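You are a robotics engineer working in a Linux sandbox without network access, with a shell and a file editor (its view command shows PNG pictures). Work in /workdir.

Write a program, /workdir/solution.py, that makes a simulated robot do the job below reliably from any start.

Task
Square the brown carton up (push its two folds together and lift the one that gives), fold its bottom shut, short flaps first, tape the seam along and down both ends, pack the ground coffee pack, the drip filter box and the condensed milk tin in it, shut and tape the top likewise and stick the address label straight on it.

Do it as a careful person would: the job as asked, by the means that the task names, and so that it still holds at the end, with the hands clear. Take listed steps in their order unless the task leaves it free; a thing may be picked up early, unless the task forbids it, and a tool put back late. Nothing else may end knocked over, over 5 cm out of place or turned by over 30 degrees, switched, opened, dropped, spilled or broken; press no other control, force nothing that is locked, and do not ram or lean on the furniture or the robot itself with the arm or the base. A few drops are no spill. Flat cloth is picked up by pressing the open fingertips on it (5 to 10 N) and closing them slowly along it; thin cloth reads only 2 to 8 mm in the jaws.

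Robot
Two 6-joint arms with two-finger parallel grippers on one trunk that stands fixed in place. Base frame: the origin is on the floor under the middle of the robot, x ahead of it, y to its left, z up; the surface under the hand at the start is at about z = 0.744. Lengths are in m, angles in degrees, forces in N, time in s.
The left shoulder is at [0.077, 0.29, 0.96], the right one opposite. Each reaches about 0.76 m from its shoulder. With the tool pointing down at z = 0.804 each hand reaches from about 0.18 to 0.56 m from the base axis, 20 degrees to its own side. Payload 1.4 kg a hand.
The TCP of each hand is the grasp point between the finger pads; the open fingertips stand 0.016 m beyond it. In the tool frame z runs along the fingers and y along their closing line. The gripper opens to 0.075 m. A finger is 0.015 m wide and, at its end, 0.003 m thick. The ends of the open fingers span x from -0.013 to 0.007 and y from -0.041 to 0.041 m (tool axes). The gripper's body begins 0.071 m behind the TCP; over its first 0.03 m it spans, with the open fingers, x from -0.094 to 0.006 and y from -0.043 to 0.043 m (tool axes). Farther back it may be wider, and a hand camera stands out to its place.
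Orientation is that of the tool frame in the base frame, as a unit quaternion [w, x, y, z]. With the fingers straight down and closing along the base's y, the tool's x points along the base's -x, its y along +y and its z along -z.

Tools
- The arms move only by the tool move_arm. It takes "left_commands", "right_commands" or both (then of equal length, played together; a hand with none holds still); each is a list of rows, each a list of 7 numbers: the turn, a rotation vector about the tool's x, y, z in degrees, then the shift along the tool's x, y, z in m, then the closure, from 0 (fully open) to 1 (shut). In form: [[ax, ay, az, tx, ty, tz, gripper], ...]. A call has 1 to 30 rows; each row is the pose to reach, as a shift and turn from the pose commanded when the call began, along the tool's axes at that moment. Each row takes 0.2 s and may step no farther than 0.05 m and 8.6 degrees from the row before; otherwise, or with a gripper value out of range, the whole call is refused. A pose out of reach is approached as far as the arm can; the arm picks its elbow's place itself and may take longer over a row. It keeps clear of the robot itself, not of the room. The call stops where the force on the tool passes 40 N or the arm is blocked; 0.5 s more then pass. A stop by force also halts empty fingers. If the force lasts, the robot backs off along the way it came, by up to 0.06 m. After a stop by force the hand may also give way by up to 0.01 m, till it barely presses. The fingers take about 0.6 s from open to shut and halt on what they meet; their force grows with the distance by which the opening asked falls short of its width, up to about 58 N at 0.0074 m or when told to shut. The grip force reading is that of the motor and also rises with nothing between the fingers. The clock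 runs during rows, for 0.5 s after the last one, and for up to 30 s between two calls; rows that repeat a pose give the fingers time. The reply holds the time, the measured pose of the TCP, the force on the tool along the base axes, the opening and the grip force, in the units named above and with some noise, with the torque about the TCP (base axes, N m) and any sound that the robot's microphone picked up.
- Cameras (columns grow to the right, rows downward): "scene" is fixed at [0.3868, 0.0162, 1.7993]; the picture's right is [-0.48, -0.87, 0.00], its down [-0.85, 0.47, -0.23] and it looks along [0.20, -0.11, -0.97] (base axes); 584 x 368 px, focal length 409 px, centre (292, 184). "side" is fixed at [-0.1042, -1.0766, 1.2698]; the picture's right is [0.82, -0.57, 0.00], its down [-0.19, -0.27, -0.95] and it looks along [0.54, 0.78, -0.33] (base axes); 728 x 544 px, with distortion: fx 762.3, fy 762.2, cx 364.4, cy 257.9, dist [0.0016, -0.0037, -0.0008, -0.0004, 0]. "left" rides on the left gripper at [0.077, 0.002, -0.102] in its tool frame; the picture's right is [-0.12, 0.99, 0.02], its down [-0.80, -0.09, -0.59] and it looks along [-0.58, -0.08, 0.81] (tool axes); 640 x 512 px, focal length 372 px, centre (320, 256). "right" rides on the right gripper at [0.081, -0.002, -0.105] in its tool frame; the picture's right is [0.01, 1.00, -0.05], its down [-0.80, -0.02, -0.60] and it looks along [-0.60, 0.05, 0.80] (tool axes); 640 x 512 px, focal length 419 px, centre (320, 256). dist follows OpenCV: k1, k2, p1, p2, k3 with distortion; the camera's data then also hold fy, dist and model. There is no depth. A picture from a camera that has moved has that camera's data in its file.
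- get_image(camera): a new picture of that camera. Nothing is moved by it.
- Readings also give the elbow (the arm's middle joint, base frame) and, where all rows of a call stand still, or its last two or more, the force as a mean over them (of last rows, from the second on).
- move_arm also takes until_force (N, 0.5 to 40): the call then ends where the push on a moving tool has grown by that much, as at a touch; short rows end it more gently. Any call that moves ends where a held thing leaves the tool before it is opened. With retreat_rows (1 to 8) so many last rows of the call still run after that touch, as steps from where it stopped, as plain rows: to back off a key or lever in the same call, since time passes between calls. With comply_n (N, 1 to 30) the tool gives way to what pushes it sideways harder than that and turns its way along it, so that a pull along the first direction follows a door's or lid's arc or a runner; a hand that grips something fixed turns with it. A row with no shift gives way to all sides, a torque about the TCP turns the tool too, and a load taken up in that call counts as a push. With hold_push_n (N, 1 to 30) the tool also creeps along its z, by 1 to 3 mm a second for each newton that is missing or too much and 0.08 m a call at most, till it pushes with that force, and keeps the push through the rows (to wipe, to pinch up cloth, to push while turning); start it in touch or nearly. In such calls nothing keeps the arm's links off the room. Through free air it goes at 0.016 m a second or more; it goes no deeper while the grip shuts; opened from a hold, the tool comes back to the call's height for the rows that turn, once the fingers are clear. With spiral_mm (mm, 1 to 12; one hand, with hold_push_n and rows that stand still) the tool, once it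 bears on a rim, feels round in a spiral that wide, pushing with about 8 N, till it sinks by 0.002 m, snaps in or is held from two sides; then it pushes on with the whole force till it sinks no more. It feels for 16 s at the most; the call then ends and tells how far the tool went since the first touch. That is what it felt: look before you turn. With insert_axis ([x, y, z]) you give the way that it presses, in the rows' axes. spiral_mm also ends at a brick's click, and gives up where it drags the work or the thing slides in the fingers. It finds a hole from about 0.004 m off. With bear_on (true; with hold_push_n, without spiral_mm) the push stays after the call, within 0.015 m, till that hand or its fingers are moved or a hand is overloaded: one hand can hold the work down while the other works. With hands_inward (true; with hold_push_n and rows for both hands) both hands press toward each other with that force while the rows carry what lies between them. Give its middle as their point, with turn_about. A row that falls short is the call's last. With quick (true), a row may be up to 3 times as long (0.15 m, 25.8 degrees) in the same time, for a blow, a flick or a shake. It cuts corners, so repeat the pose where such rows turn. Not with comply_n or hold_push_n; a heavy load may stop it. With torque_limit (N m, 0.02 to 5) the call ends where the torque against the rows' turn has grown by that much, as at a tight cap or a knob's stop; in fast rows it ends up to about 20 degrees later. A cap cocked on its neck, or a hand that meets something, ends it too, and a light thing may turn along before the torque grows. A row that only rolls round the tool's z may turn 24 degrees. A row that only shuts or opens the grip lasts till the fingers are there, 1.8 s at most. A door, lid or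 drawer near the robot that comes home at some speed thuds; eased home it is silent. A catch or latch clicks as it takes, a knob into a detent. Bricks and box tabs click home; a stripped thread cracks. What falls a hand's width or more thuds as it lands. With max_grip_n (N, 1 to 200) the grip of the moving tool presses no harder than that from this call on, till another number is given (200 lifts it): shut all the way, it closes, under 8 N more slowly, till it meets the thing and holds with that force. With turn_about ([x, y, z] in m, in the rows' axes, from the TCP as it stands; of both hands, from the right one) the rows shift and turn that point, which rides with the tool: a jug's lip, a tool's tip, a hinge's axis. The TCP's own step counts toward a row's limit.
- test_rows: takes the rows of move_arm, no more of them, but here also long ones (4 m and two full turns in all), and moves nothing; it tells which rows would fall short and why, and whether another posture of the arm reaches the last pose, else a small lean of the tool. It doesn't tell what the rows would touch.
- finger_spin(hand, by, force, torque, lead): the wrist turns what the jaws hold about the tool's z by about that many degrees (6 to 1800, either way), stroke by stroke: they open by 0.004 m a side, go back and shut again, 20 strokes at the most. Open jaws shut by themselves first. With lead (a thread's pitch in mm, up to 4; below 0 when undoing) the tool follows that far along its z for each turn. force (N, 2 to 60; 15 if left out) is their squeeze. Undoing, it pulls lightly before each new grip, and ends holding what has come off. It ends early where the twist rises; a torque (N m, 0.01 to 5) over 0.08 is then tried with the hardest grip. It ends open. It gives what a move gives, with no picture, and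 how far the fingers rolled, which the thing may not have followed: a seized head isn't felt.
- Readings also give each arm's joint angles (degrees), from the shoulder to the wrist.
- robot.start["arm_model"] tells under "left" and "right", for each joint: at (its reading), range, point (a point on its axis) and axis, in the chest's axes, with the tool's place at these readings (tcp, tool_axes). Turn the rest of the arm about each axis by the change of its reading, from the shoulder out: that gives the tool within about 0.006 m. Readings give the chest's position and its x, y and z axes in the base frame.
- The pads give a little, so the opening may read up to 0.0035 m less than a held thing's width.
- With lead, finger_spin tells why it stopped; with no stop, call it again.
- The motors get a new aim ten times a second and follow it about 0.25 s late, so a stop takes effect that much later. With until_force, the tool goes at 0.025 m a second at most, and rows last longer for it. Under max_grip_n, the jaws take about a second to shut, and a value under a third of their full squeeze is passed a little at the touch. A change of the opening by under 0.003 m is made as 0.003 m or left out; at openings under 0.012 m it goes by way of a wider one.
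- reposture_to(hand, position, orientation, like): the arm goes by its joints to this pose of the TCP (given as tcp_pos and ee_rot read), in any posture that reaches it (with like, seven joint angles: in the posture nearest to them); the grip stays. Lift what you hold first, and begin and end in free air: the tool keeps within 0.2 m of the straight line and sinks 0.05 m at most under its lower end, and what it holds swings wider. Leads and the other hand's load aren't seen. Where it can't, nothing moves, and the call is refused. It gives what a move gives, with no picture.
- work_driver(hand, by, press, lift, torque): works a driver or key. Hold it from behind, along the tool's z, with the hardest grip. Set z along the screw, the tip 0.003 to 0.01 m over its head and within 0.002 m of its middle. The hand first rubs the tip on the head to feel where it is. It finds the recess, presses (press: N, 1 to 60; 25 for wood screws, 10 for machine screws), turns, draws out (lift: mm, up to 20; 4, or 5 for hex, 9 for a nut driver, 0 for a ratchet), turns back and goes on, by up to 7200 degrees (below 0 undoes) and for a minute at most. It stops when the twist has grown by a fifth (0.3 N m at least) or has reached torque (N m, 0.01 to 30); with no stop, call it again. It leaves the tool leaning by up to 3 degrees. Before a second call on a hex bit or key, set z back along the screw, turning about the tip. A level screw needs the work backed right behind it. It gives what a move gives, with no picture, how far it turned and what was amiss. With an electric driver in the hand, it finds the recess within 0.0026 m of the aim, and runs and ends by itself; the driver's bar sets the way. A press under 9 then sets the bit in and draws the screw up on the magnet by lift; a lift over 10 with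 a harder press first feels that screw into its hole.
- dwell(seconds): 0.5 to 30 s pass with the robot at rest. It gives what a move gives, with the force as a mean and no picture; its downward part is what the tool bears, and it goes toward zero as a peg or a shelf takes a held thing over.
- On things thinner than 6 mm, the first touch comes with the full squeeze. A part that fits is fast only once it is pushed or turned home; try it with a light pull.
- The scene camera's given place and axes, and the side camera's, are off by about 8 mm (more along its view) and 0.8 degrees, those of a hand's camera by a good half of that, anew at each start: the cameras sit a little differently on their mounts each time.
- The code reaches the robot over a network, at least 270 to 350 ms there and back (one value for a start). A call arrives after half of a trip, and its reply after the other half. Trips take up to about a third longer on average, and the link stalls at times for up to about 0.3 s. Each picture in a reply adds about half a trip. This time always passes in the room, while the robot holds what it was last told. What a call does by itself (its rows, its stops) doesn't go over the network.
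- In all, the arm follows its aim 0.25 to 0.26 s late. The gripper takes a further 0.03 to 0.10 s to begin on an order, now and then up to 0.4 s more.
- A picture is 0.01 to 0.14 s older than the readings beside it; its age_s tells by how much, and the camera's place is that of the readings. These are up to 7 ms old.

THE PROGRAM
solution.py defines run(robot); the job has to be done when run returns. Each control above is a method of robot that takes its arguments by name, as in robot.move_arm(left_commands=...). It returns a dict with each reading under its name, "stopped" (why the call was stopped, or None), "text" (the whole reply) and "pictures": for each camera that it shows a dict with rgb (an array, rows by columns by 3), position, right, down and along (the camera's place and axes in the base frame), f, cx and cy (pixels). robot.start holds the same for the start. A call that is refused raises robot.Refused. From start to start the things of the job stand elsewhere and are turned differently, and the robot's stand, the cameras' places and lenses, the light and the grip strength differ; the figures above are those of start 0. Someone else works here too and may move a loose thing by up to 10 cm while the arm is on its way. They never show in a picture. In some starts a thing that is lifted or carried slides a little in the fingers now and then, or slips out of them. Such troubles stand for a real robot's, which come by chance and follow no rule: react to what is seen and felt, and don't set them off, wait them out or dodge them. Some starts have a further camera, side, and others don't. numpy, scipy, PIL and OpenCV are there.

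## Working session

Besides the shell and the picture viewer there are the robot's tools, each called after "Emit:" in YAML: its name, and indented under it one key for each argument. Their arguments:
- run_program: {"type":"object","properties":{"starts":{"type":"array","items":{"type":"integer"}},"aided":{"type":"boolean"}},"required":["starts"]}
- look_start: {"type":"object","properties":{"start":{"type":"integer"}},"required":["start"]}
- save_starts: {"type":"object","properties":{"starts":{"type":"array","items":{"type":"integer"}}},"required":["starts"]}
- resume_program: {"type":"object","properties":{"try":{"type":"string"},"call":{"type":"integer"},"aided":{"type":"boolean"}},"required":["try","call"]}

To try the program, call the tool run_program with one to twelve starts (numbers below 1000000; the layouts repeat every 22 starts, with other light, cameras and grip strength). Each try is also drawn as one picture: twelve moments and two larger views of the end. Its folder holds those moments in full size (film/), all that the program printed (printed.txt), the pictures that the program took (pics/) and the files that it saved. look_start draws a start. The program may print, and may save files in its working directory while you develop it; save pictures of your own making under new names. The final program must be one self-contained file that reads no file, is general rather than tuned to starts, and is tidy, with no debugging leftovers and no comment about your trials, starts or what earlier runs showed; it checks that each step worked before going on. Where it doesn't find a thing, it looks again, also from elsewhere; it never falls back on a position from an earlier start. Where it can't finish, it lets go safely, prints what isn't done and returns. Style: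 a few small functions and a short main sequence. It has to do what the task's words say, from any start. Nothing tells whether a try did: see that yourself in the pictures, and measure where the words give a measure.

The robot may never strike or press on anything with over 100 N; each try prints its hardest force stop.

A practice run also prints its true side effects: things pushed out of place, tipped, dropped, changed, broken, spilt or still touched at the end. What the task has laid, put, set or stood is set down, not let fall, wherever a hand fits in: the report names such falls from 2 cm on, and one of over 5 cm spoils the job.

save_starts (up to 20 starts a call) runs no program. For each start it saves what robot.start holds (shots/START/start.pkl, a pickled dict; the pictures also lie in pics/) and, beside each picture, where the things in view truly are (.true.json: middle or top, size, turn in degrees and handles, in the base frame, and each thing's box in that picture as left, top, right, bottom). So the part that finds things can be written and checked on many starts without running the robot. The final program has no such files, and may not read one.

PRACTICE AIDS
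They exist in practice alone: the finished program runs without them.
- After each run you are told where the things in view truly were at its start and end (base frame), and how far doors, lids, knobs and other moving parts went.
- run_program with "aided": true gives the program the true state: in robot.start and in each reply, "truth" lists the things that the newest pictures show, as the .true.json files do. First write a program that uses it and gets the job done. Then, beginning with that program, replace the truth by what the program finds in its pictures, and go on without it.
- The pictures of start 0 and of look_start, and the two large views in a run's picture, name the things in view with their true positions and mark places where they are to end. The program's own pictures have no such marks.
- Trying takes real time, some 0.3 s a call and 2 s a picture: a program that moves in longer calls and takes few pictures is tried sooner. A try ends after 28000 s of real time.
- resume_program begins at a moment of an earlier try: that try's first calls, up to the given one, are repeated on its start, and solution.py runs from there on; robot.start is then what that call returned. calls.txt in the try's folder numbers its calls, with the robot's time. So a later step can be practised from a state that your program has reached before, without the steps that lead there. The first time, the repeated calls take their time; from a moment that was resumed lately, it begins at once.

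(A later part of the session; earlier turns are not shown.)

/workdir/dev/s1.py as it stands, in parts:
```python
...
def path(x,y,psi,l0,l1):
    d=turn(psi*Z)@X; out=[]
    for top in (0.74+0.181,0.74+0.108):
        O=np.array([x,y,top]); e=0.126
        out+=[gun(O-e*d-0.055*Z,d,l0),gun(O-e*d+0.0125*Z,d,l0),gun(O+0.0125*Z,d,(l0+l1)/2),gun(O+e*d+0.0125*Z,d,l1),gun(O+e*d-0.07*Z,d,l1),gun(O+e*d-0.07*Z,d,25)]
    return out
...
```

View /workdir/runs/091_start193/film.png

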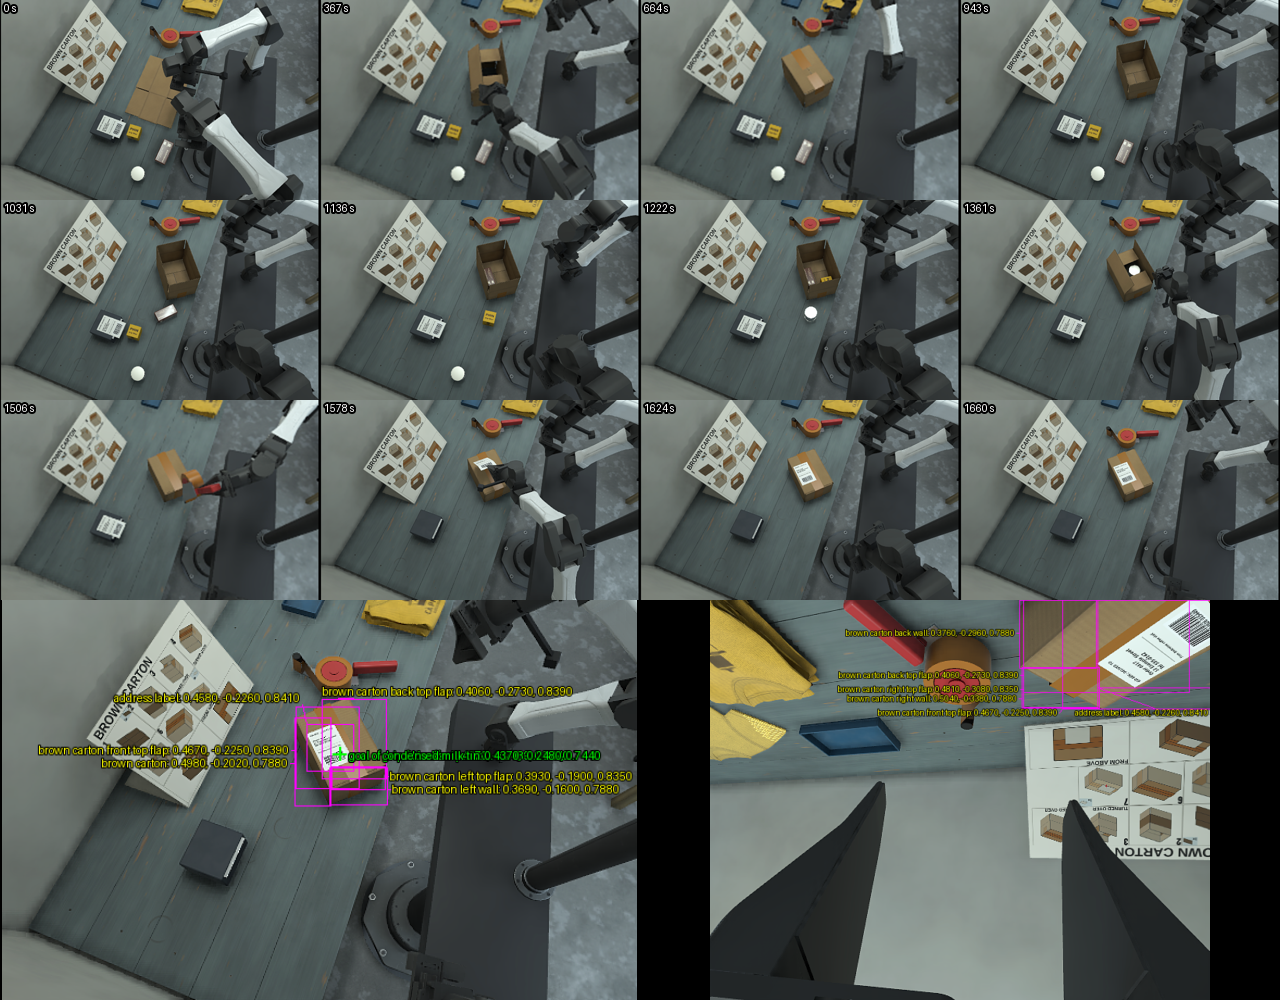

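```bash
cd /workdir && cat > dev/tapes.py <<'E'
"""montage of the tape-check pictures of unaided runs"""
import glob,os,sys,cv2,numpy as np
rows=[]
for r in sys.argv[2:]:
    P=sorted((int(os.path.basename(f).split('_')[0]),os.path.basename(f)[:-4].split('_')[1],f) for f in glob.glob(f'/workdir/runs/{r}/pics/*.png'))
    checks=[i for i in range(len(P)-4) if [p[1] for p in P[i:i+5]]==['scene','left','right','left','right'] and P[i+3][0]==P[i][0]+3]
    print(r,[P[i][0] for i in checks])
    for i in checks:
        t=[]
        for p in P[i+3:i+5]:
            im=cv2.resize(cv2.imread(p[2]),(450,360),interpolation=cv2.INTER_AREA)
            cv2.putText(im,f'{r[-3:]} {p[0]} {p[1]}',(4,16),0,0.55,(0,255,255),2); t.append(im)
        rows.append(np.hstack(t))
if len(rows)%2: rows.append(0*rows[0])
cv2.imwrite('/workdir/pics/'+sys.argv[1],np.vstack([np.hstack(rows[i:i+2]) for i in range(0,len(rows),2)]))
E
python3 dev/tapes.py tp1.png 091_start19{0,1,2,3}; python3 dev/tapes.py tp2.png 091_start19{4,5,6,7}; python3 dev/tapes.py tp3.png 091_start{198,199,200,201}
```

```text
091_start190 [325, 629]
091_start191 [327, 670]
091_start192 [306, 612]
091_start193 [357, 445, 783]
091_start194 [294, 606]
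091_start195 [304, 588]
091_start196 [292, 352, 715]
091_start197 [295, 620]
091_start198 [317, 635]
091_start199 [346, 648]
091_start200 [297, 599]
091_start201 [291, 570]
```

View /workdir/pics/tp1.png

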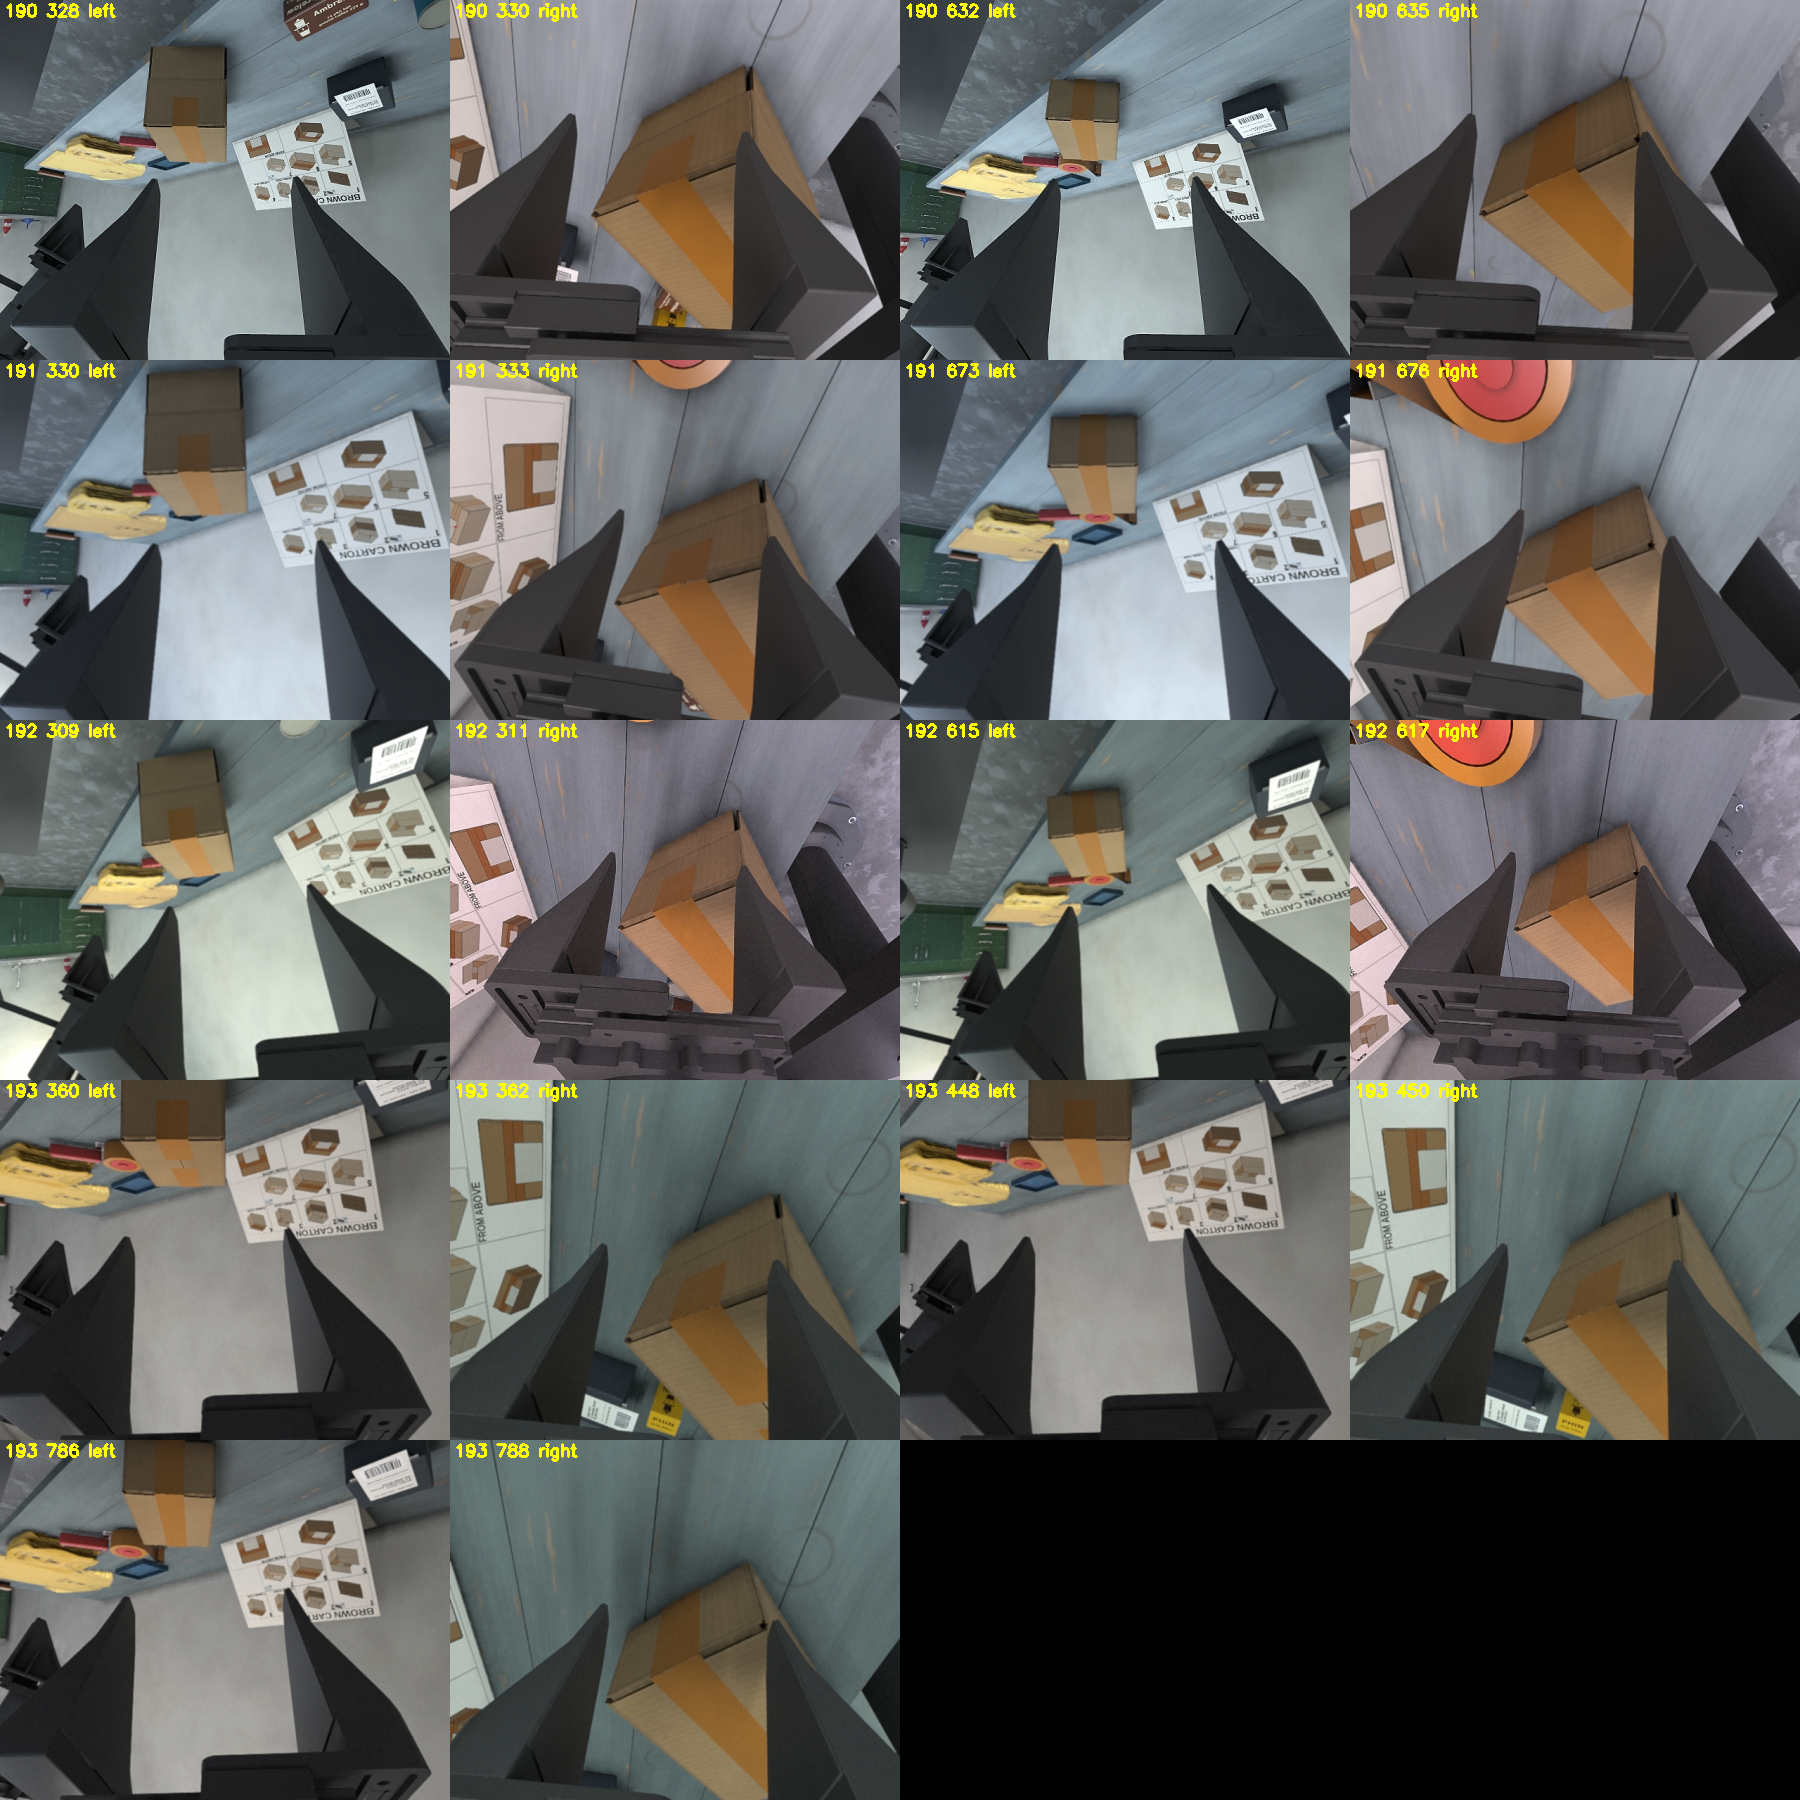

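View /workdir/pics/tp2.png

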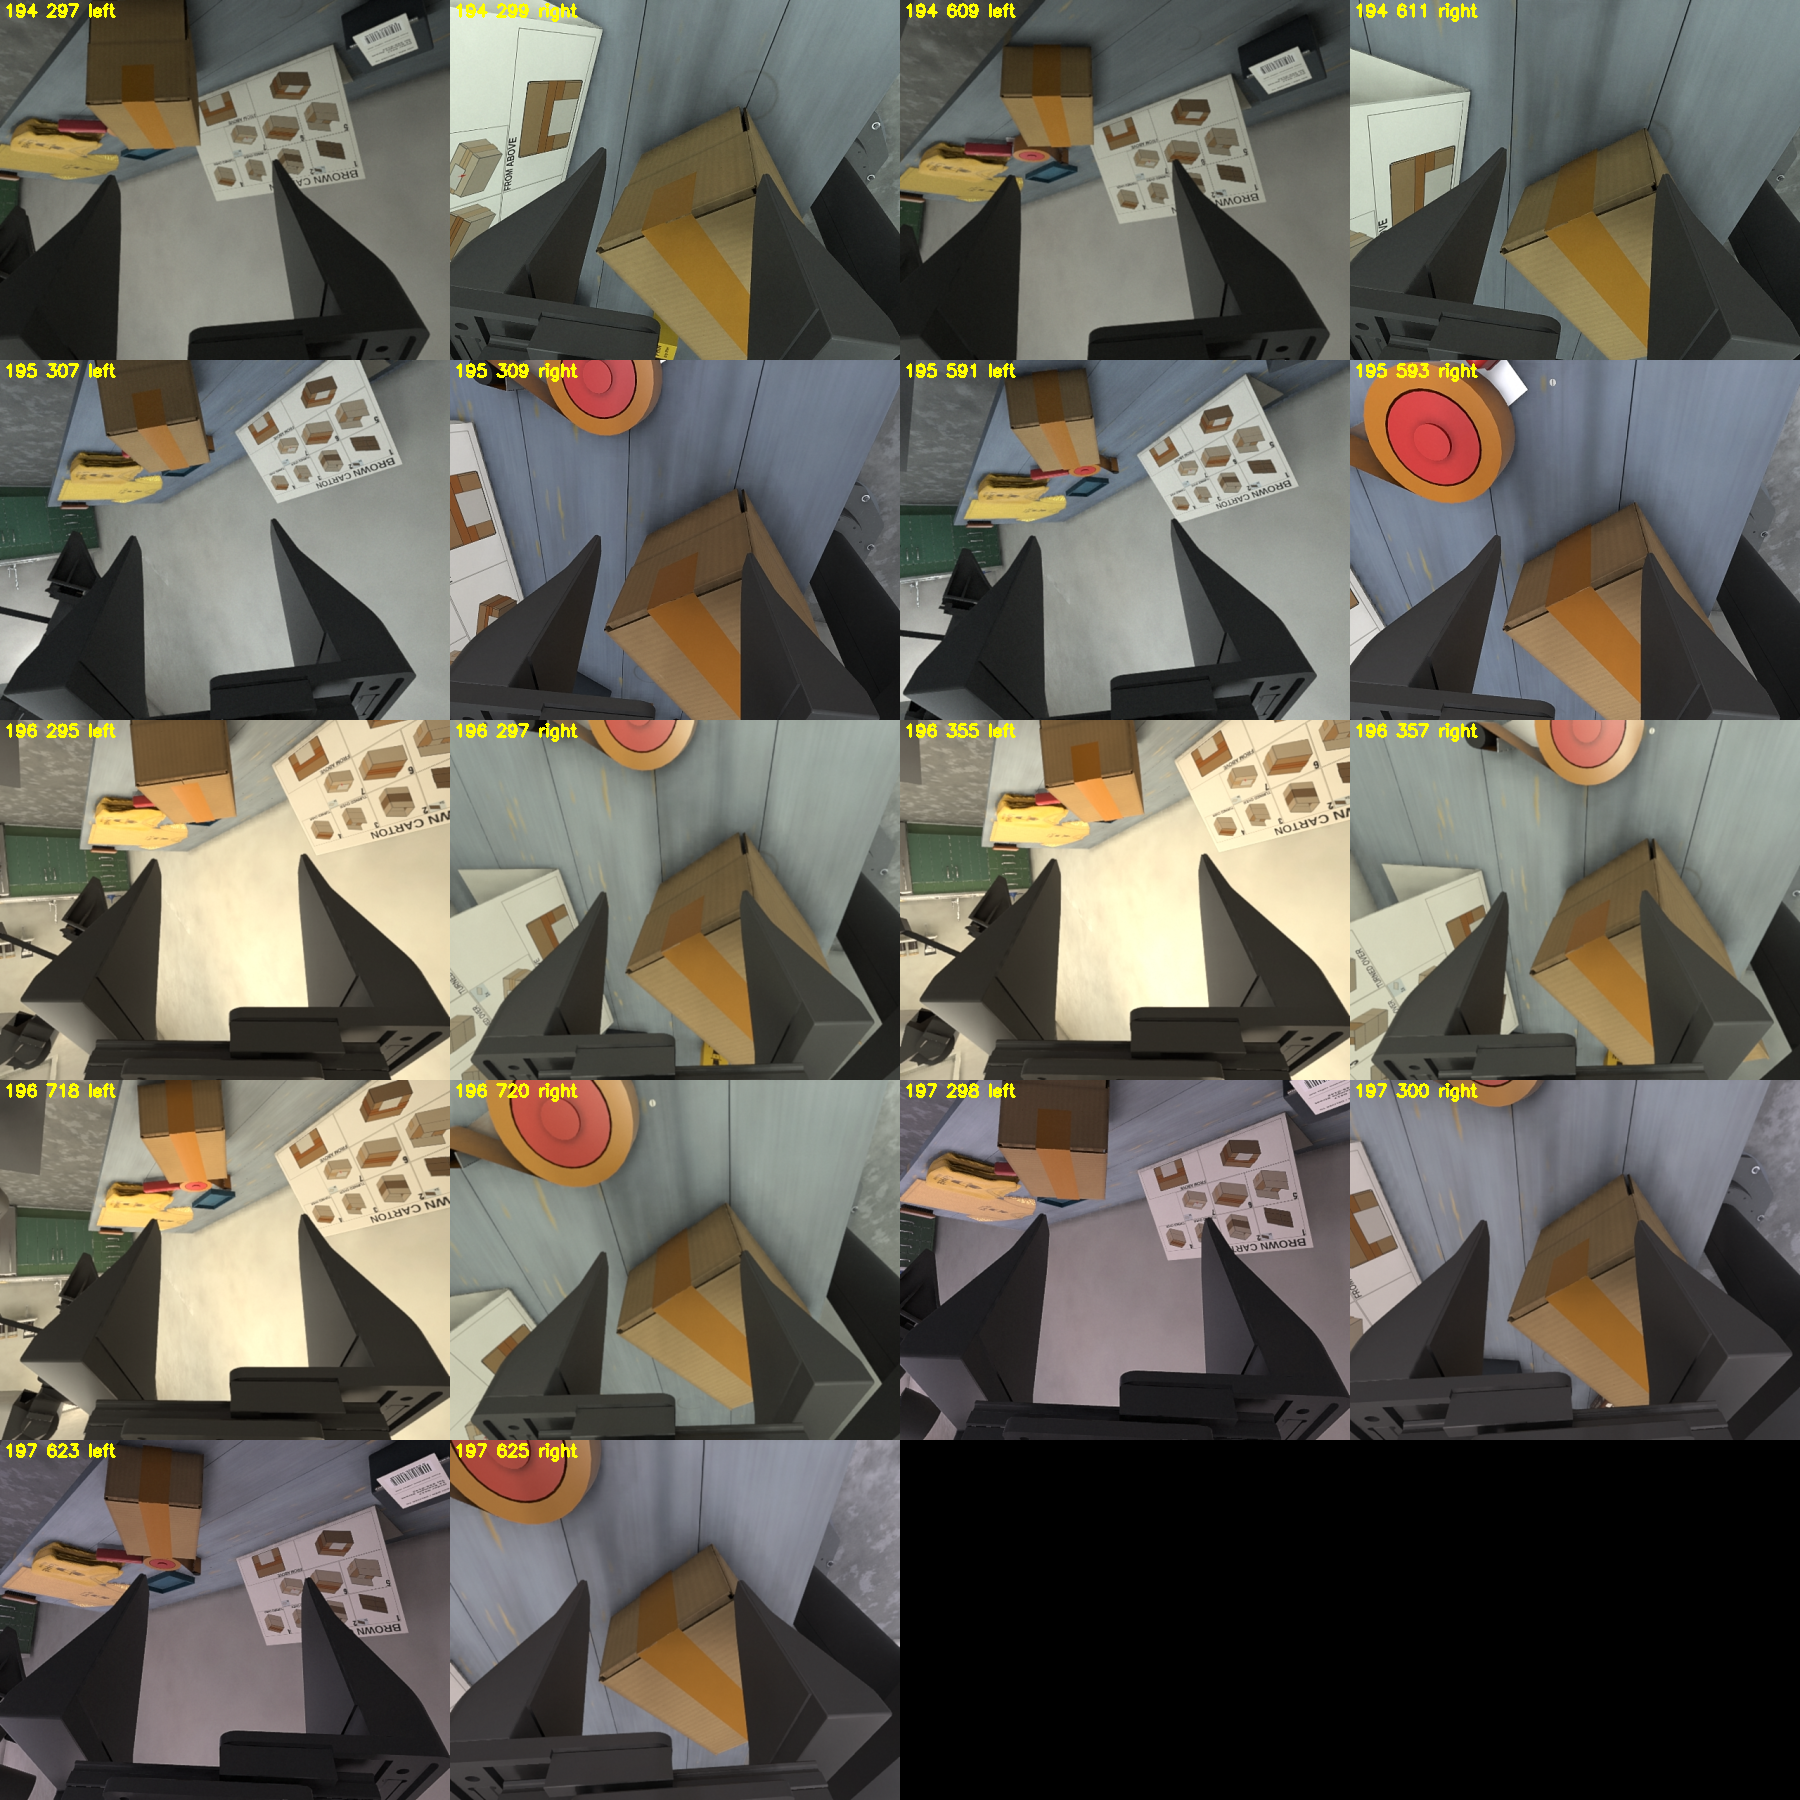

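View /workdir/pics/tp3.png

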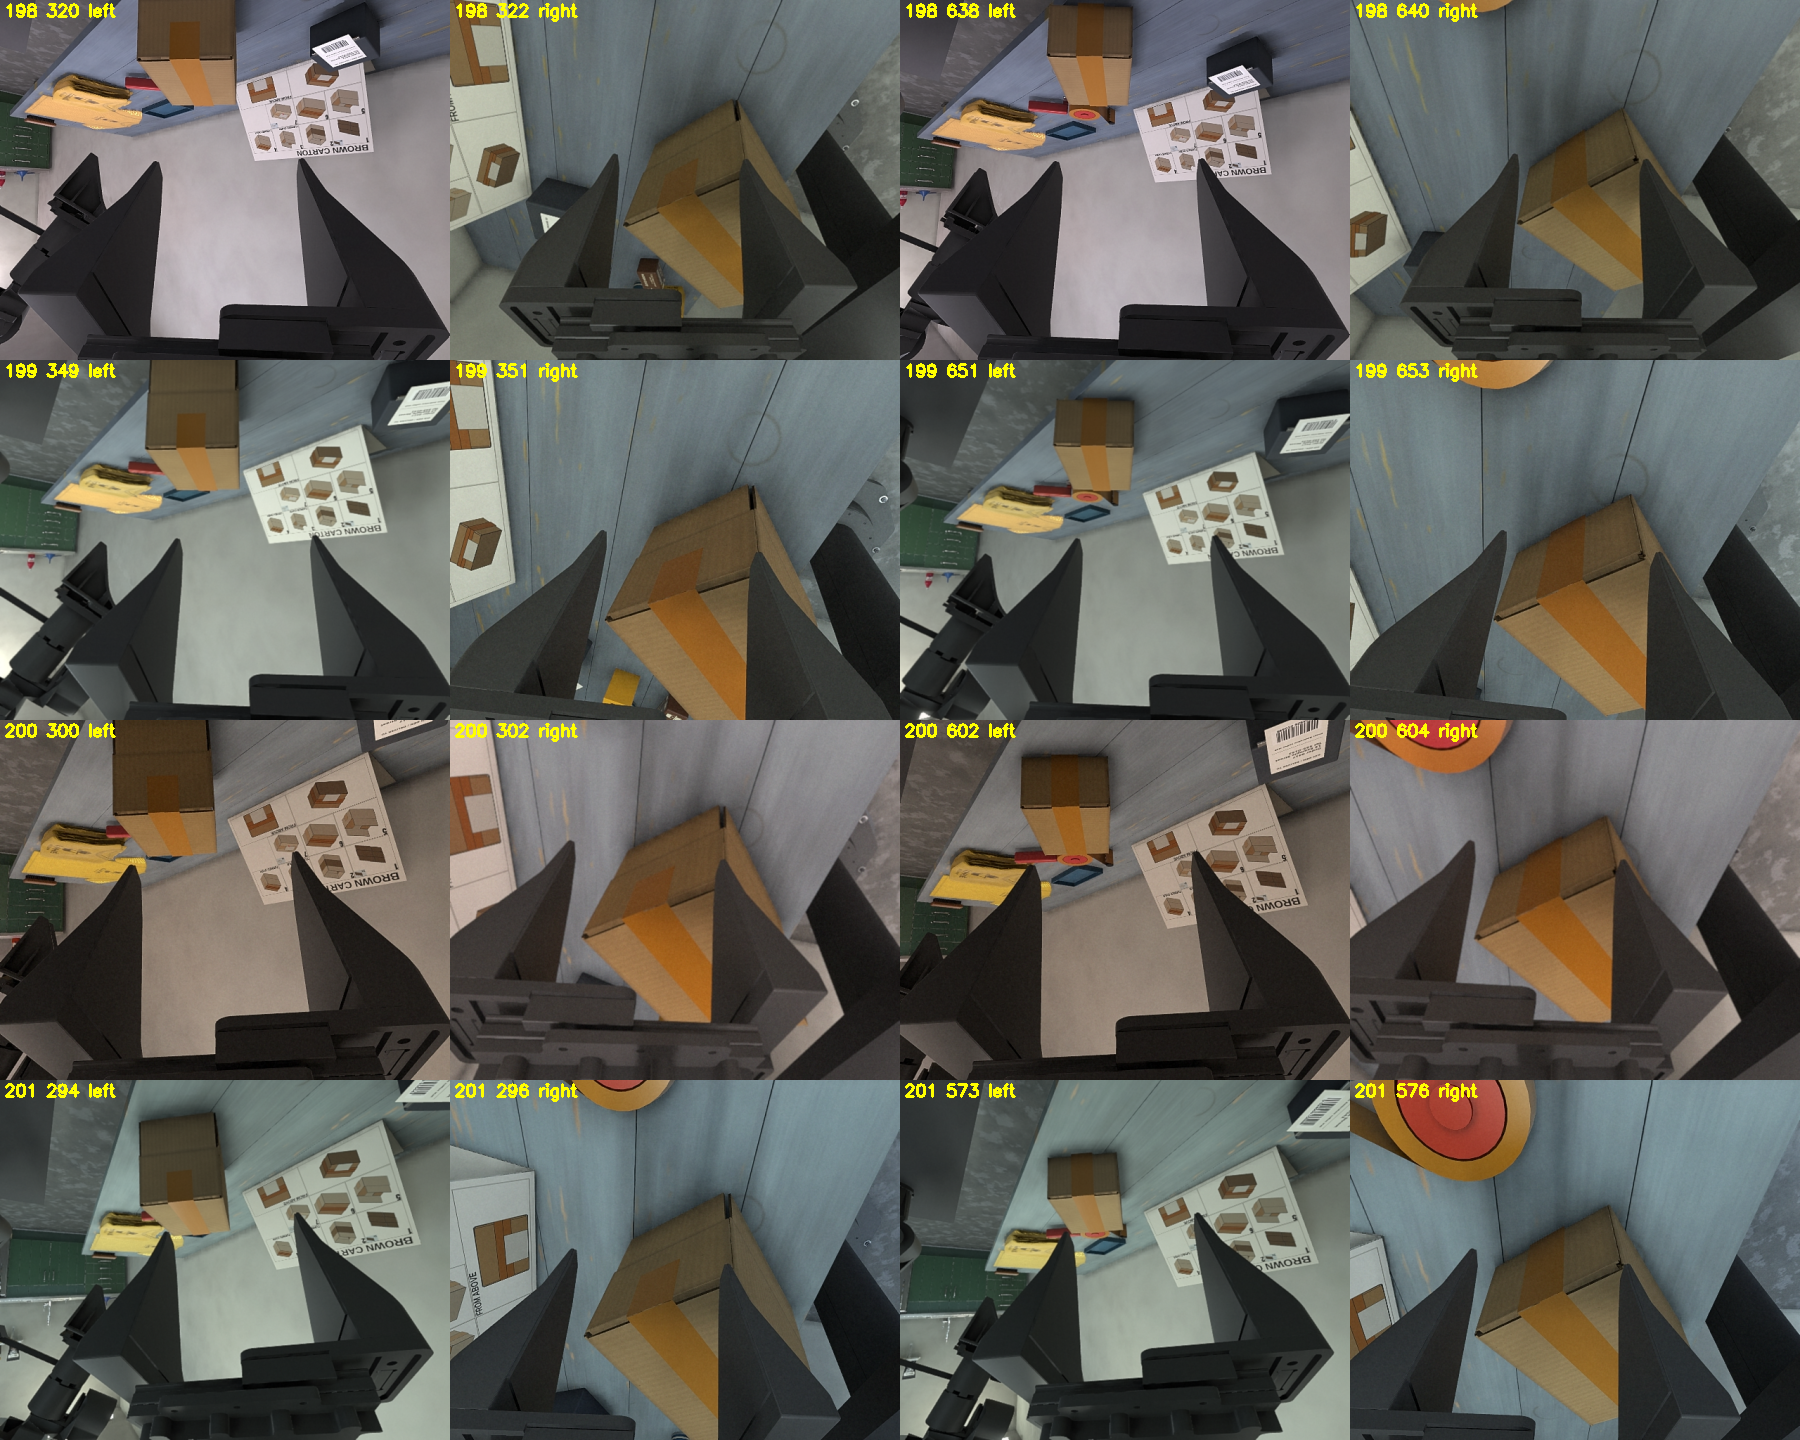

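```bash
cd /workdir && cat runs/091_*/calls.txt | cut -d' ' -f4- | sort | uniq -c | sort -rn | head; ls runs/091_start199/pics | sed -n 1,4p; python3 - <<'E'
import glob,cv2,numpy as np
t=[]
for n in range(190,202):
    f=sorted(glob.glob(f'/workdir/runs/091_start{n}/film/*.png'))[-1]
    im=cv2.resize(cv2.imread(f),(600,378),interpolation=cv2.INTER_AREA); cv2.putText(im,str(n),(4,18),0,0.6,(0,255,255),2); t.append(im)
cv2.imwrite('/workdir/pics/ends091.png',np.vstack([np.hstack(t[i:i+3]) for i in range(0,12,3)]))
E
ls runs/091_start199/pics | grep png | sed 's/.png//;s/_scene/s/;s/_left/l/;s/_right/r/' | tr '\n' ' '; echo; sed -n 655,680p runs/091_start199/calls.txt | tr '\n' ';'; echo; sed -n 606,630p runs/091_start200/calls.txt | tr '\n' ';'
```

```text
   5137 move_arm
   2873 get_image
    199 reposture_to
000_left.json
000_left.png
000_right.json
000_right.png
000l 000r 000s 000_side 003s 005l 008l 010l 013l 015l 018l 020l 023l 025l 028l 030l 034r 037r 039r 042r 044r 047r 049r 052r 055r 057r 060r 064s 065l 066r 068s 069l 070r 072s 073l 074r 076s 077l 078r 080s 081l 082r 084s 085l 086r 088s 089l 090r 092s 093l 094r 097s 098l 099r 104r 117s 118l 119r 121s 122l 123r 128l 141s 142l 143r 145s 146l 147r 152l 158s 159l 160r 166l 178s 179l 180r 182s 183l 184r 187s 192s 193l 194r 196s 197l 198r 200s 201l 202r 204s 220s 221l 222r 224s 225l 226r 230s 239s 240l 241r 243s 244l 245r 280s 281l 282r 288s 289r 302s 303r 304l 306s 307r 310r 318l 346s 347l 348r 349l 351r 354s 355l 356r 359s 365s 366l 367r 369s 370l 371r 375s 383s 384l 385r 387s 388l 389r 391s 392l 393r 395s 396l 397r 399s 400l 401r 405l 416s 417l 418r 420s 421l 422r 424s 425l 426r 428s 429l 430r 436r 442s 449s 450l 451r 453s 454l 455r 457s 458l 459r 463l 475s 476l 477r 479s 480l 481r 483s 484l 485r 489r 495s 502s 503l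 504r 506s 507l 508r 513l 525s 526l 527r 529s 530l 531r 536r 542s 549s 550l 551r 583s 584l 585r 592s 593r 605s 606r 607l 609s 610r 614r 622l 648s 649l 650r 651l 653r 656s 657l 658r 659s 660r 662s 663l 664r 667l 674s 675r 677s 690s 691l 692r 693s 694r 696s 697l 698r 700s 701l 702r 707r 718s 719l 720r 
655 1288.1 s get_image;656 1288.6 s get_image;657 1289.0 s get_image;658 1289.7 s get_image;659 1290.1 s get_image;660 1292.3 s move_arm;661 1292.6 s get_image;662 1293.1 s get_image;663 1293.5 s get_image;664 1296.7 s move_arm;665 1297.0 s get_image;666 1297.4 s get_image;667 1297.8 s get_image;668 1302.8 s move_arm;669 1304.2 s move_arm;670 1305.4 s move_arm;671 1306.6 s move_arm;672 1306.9 s get_image;673 1308.9 s move_arm;674 1310.5 s move_arm;675 1311.5 s move_arm;676 1313.4 s move_arm;677 1315.2 s move_arm;678 1316.4 s move_arm;679 1318.0 s move_arm;680 1319.2 s move_arm;
606 1198.9 s get_image;607 1199.5 s get_image;608 1199.9 s get_image;609 1202.1 s move_arm;610 1202.4 s get_image;611 1202.9 s get_image;612 1203.3 s get_image;613 1209.2 s move_arm;614 1209.5 s get_image;615 1211.9 s move_arm;616 1216.0 s move_arm;617 1219.0 s move_arm;618 1222.5 s move_arm;619 1222.8 s get_image;620 1223.2 s get_image;621 1223.6 s get_image;622 1227.0 s move_arm;623 1227.2 s get_image;624 1227.7 s get_image;625 1228.1 s get_image;626 1234.3 s move_arm;627 1235.7 s move_arm;628 1236.9 s move_arm;629 1237.2 s get_image;630 1239.4 s move_arm;
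```

View /workdir/pics/ends091.png

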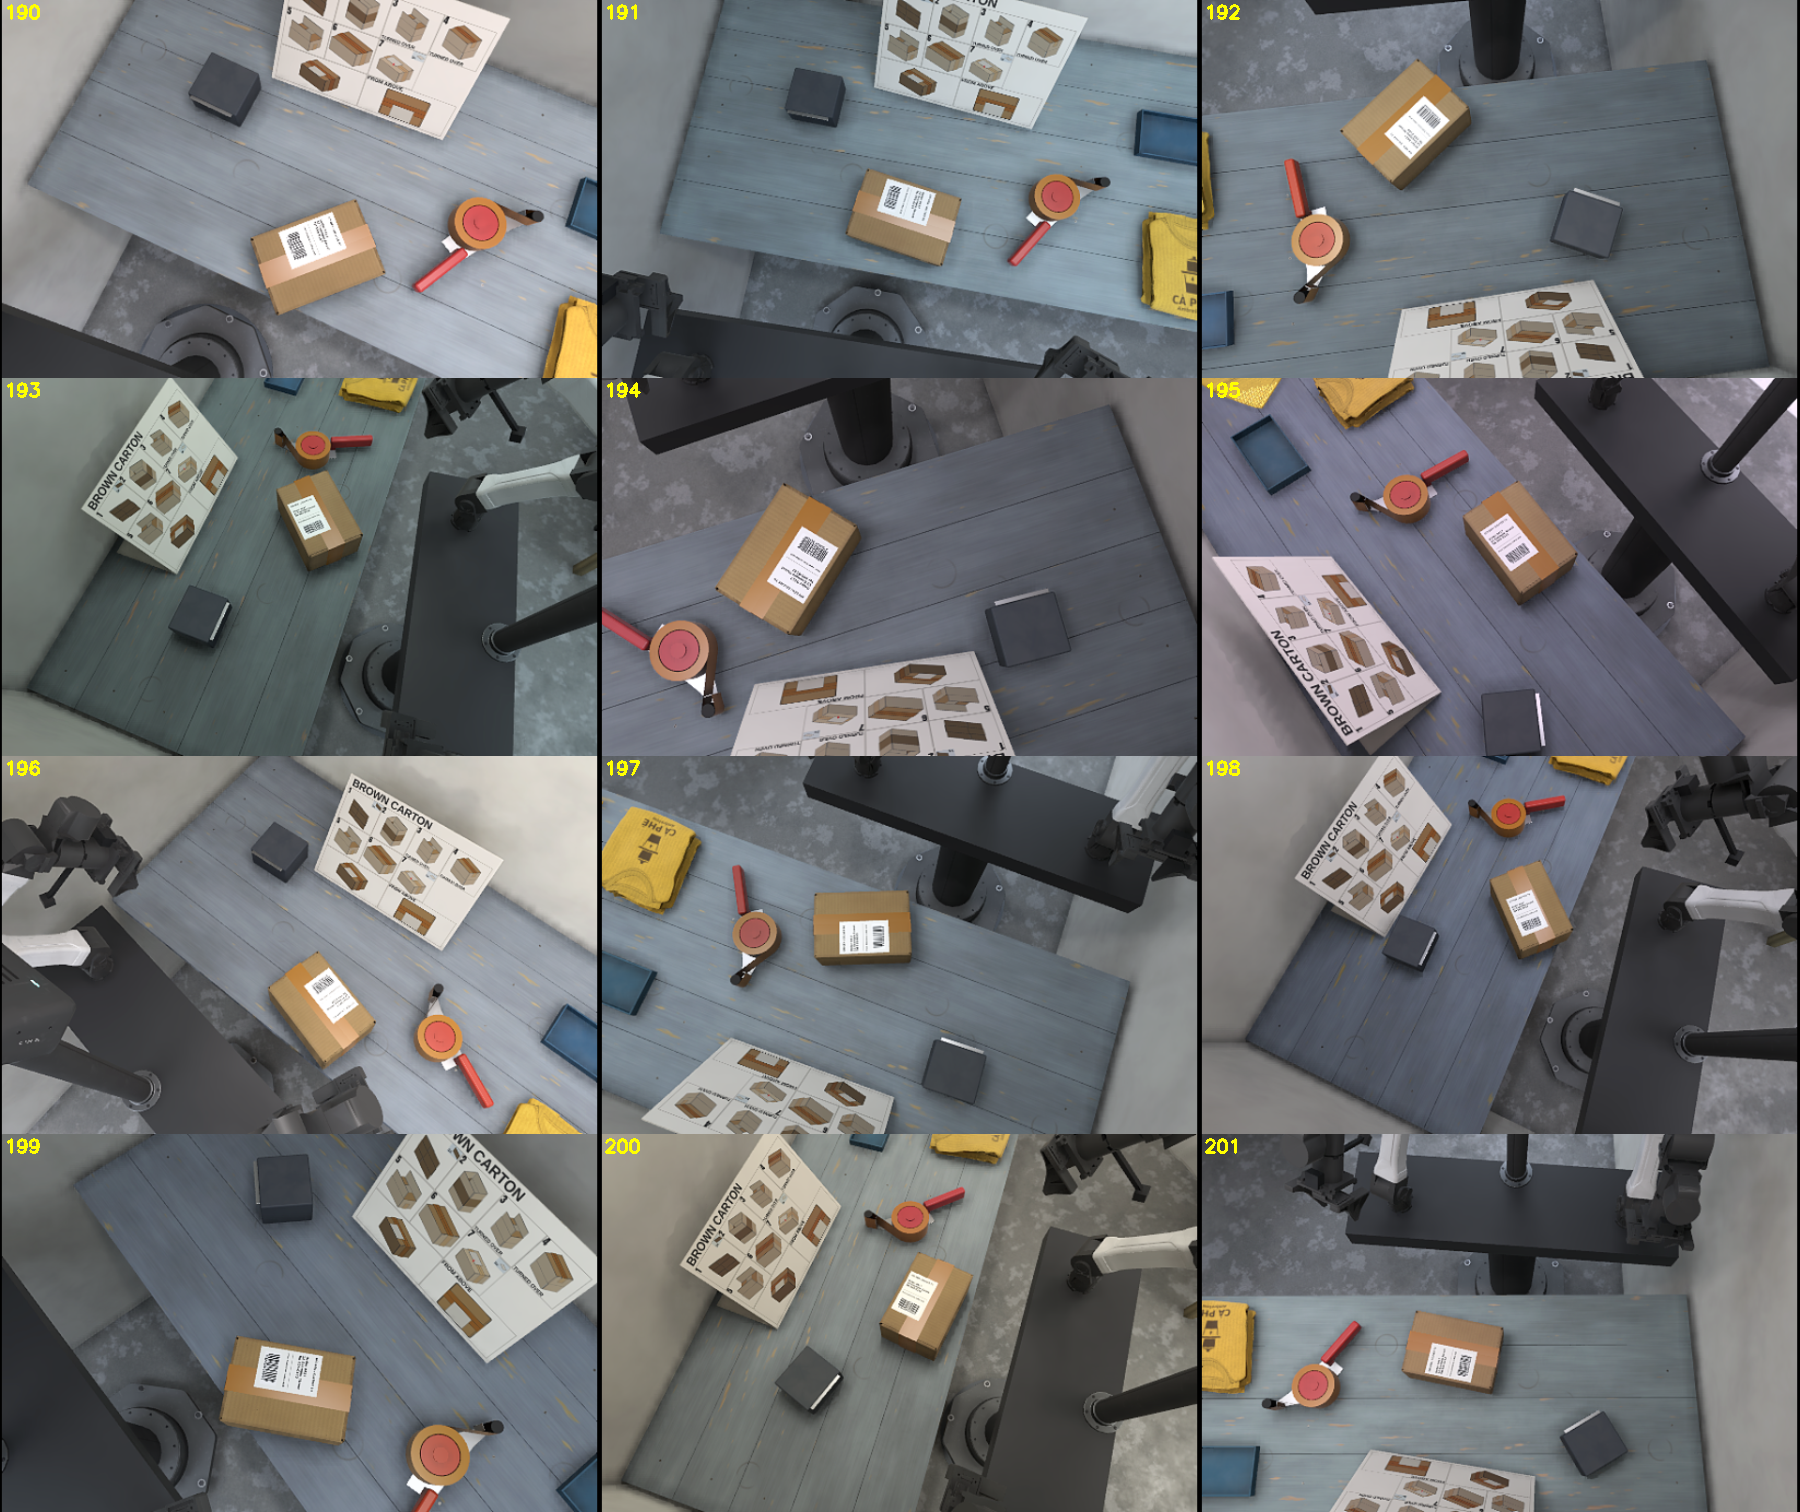

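```bash
cd /workdir && python3 - <<'E'
import glob,os,re
for n in range(190,202):
    P=sorted((int(os.path.basename(f).split('_')[0]),os.path.basename(f)[:-4].split('_')[1][0]) for f in glob.glob(f'runs/091_start{n}/pics/*.png'))
    P=[p for p in P if p[0]>88]; out=[]; i=0
    while i<len(P):
        if [p[1] for p in P[i:i+3]]==list('slr') and P[i+2][0]==P[i][0]+2: out.append(f'S{P[i][0]}'); i+=3
        else: out.append(f'{P[i][1]}{P[i][0]}'); i+=1
    print(n,' '.join(out) if n in(191,193,198) else re.sub(r'\d| ','',' '.join(out)))
for n in (199,200,194):
    L=[l.split() for l in open(f'runs/091_start{n}/calls.txt')]
    s=[(L[i][3][0],round(float(L[i][1])-float(L[i-1][1]),1)) for i in range(1,len(L))]
    print(n,' '.join('.' if k=='g' else f'{d}' for k,d in s[-85:-25]))
E
```

```text
190 SSSrSrSSlSSsSSSsSSsSSSsrsrlsrrlSlrSsSSsSSSSSlSSSSrsSSSlSSSrsSSlSSrsSSsrsrlsrrlSlrSsrSlsrsSsrSSrSrS
191 S89 S93 S98 r107 S120 S124 s128 S134 S138 S142 s147 S156 S160 s165 S174 S178 s183 S199 S203 s209 S218 S222 S258 s267 r268 s282 r283 l284 s286 r287 r290 l298 S327 l330 r333 S336 s340 S346 S350 s357 S365 S369 S373 S377 S381 l389 S400 S404 S408 S412 r419 s425 S432 S436 S440 l446 S457 S461 S465 r472 s478 S485 S489 l497 S509 S513 r521 S528 S532 r539 S547 S551 r558 s564 S571 S605 s614 r615 s627 r628 l629 s631 r632 r636 l644 S670 l673 r676 S679 s682 r683 S685 l690 s697 r698 s701 S714 s717 r718 S720 s724 S729 S733 r739 S750
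192 SSSrSrSSsSSSsSSsSSSsrsrlsrrlSlrSsSSsSSSSSlSSSSrsSSSlSSSrsSSlSSrsSSsrsrlsrrlSlrSsrSlsrsSsrSSrSrS
193 l89 r90 S92 S97 r102 S115 S119 s124 S130 S134 S138 s142 S159 S163 s169 S178 S182 S220 s229 r230 s242 r243 l244 s246 r247 r251 l260 S280 s284 S289 s297 r298 l299 s301 r302 r305 s316 r317 r321 l329 S357 l360 r362 S365 s373 r374 l375 s377 r378 r381 s388 r389 r392 s403 r404 r408 l416 S445 l448 r450 S453 s458 S464 S468 s474 S482 S486 S490 S494 S498 l505 S513 S517 S521 S525 l531 S542 S546 S550 S554 r560 s567 S574 S578 S582 l588 S599 S603 S607 r613 s619 S626 S630 l636 S647 S651 r658 s664 S671 S705 s713 r714 s725 r726 l727 s729 r730 r733 s744 r745 r748 l756 S783 l786 r788 S791 s794 r795 S797 l802 s809 r810 s812 S824 s827 r828 S830 S834 r839 S850
194 SSSrSSsSSSsSSsSSSsrsrlsrrlSlrSsSSsSSSSSlSSSSrsSSSlSSSrsSSlSSrsSSsrsrlsrrlSlrSsrSlsrsSsrSSrS
195 lrSSrSrSSsSSSsSSsSSSsrsrlsrrlSlrSsSSsSSSSSlSSSSrsSSSlSSSrsSSrsSSsrsrlsrrlSlrSsrSlsrsSsrSsSSrSrS
196 SSSrSSsSSSsSSsSSSsrsrlsrrlSlrSsrlsrrlSlrSsSSsSSSSSlSSSSrsSSSlSSSrsSSlSSlSSrsSSsrsrlsrrlSsrlsrrlSlrSsrSlsrsSsrSsSSrS
197 rSSrSSsSsSSSsSSsSSSsrsrlsrrlSlrSsSSsSSSSSlSSSSrsSSSlSSSlSSSrsSSlSSrsSSsrsrlsrrlSlrSsrSlsrsSsrSsSSrSrS
198 S89 S93 S98 r104 S117 S121 l128 S140 S144 s148 S154 s158 S163 S167 S171 s175 S192 S196 s202 S211 S215 S251 s260 r261 s273 r274 l275 s277 r278 r281 l290 S317 l320 r322 S325 s330 S336 S340 s346 S354 S358 S362 S366 S370 l376 S387 S391 S395 S399 r405 s411 S418 S422 S426 l432 S443 S447 S451 r457 S461 S465 S469 r476 s482 S489 S493 l502 S513 S517 r523 s529 S536 S570 s579 r580 s593 r594 l595 s597 r598 r601 l609 S635 l638 r640 S643 s646 r647 S649 l654 s661 r662 s664 S676 s679 r680 S682 S686
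199 lrSSrSSlSSlSlSSsSSSsSSsSSSsrsrlsrrlSlrSsSSsSSSSSlSSSSrsSSSlSSSrsSSlSSrsSSsrsrlsrrlSlrSsrSlsrsSsrSSrS
200 lrSSrSrSSsSSSsSSsSSSsrsrlsrrlSlrSsSSsSSSSSlSSSSrsSSSlSSSrsSSlSSrsSSsrsrlsrrlSlrSsrSlsrsSsrSsSSrS
201 SSSrSSsSSSsSSsSSSsrsrlsrrlSlrSsSSsSSSSSlSSSSrsSSSrsSSlSSrsSSsrsrlsrrlSlrSsrSlsrsSsrSsSSrS
199 3.1 1.5 4.9 3.4 1.4 6.7 2.2 1.6 1.7 2.2 6.5 . . . . 4.4 . 1.6 4.0 . . . . . 2.4 . . . 6.0 1.8 . 2.4 1.9 1.2 4.4 1.8 2.0 . . 5.1 . 4.6 4.1 2.6 1.3 2.3 4.8 1.0 6.9 6.8 1.6 1.8 3.4 . . . . . 2.2 .
200 1.6 1.6 2.0 6.7 . . . . 4.3 . 1.8 4.0 . . . . . 2.2 . . . 5.4 1.6 . 2.2 1.8 1.2 4.6 1.9 2.0 . . 5.2 . 4.6 4.2 2.7 1.4 2.2 4.9 6.8 6.9 1.6 1.8 3.4 . . . . . 2.2 . . . 5.9 . 2.4 4.1 3.0 3.5
194 1.8 4.9 3.5 1.5 6.8 2.3 1.7 1.8 2.1 6.6 . . . . 4.5 . 1.6 4.3 . . . . . 2.5 . . . 5.7 1.7 1.3 . 2.6 1.9 1.2 4.6 2.0 2.1 . . 4.6 . 4.8 4.1 2.7 1.5 2.3 4.9 1.1 6.9 7.0 1.7 1.9 3.5 . . . . . 2.4 .
```

```bash
cd /workdir && python3 - <<'E'
import cv2,numpy as np
S=[(191,'513_scene'),(191,'528_scene'),(191,'547_scene'),(191,'571_scene'),
   (193,'246_scene'),(193,'260_left'),(193,'280_scene'),(193,'301_scene'),
   (193,'377_scene'),(193,'388_scene'),(193,'498_scene'),(193,'513_scene'),
   (198,'451_scene'),(198,'461_scene'),(199,'145_scene'),(199,'158_scene')]
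t=[]
for n,p in S:
    im=cv2.resize(cv2.imread(f'runs/091_start{n}/pics/{p}.png'),(470,296),interpolation=cv2.INTER_AREA); cv2.putText(im,f'{n} {p}',(4,18),0,0.55,(0,255,255),2); t.append(im)
cv2.imwrite('pics/repeats091.png',np.vstack([np.hstack(t[i:i+4]) for i in range(0,16,4)]))
E
md5sum solution.py runs/091_start201/solution.py; grep -n "^import\|^from\|open(\|pickle\|truth" solution.py
```

```text
74edcc51b9589093e71e7e48d9ea8aa2  solution.py
74edcc51b9589093e71e7e48d9ea8aa2  runs/091_start201/solution.py
2:from collections import namedtuple
3:from contextlib import contextmanager, suppress
4:from functools import partial
5:from itertools import cycle
7:import cv2
8:import numpy as np
9:from scipy import ndimage
10:from scipy.optimize import least_squares, minimize
11:from scipy.spatial.transform import Rotation
```

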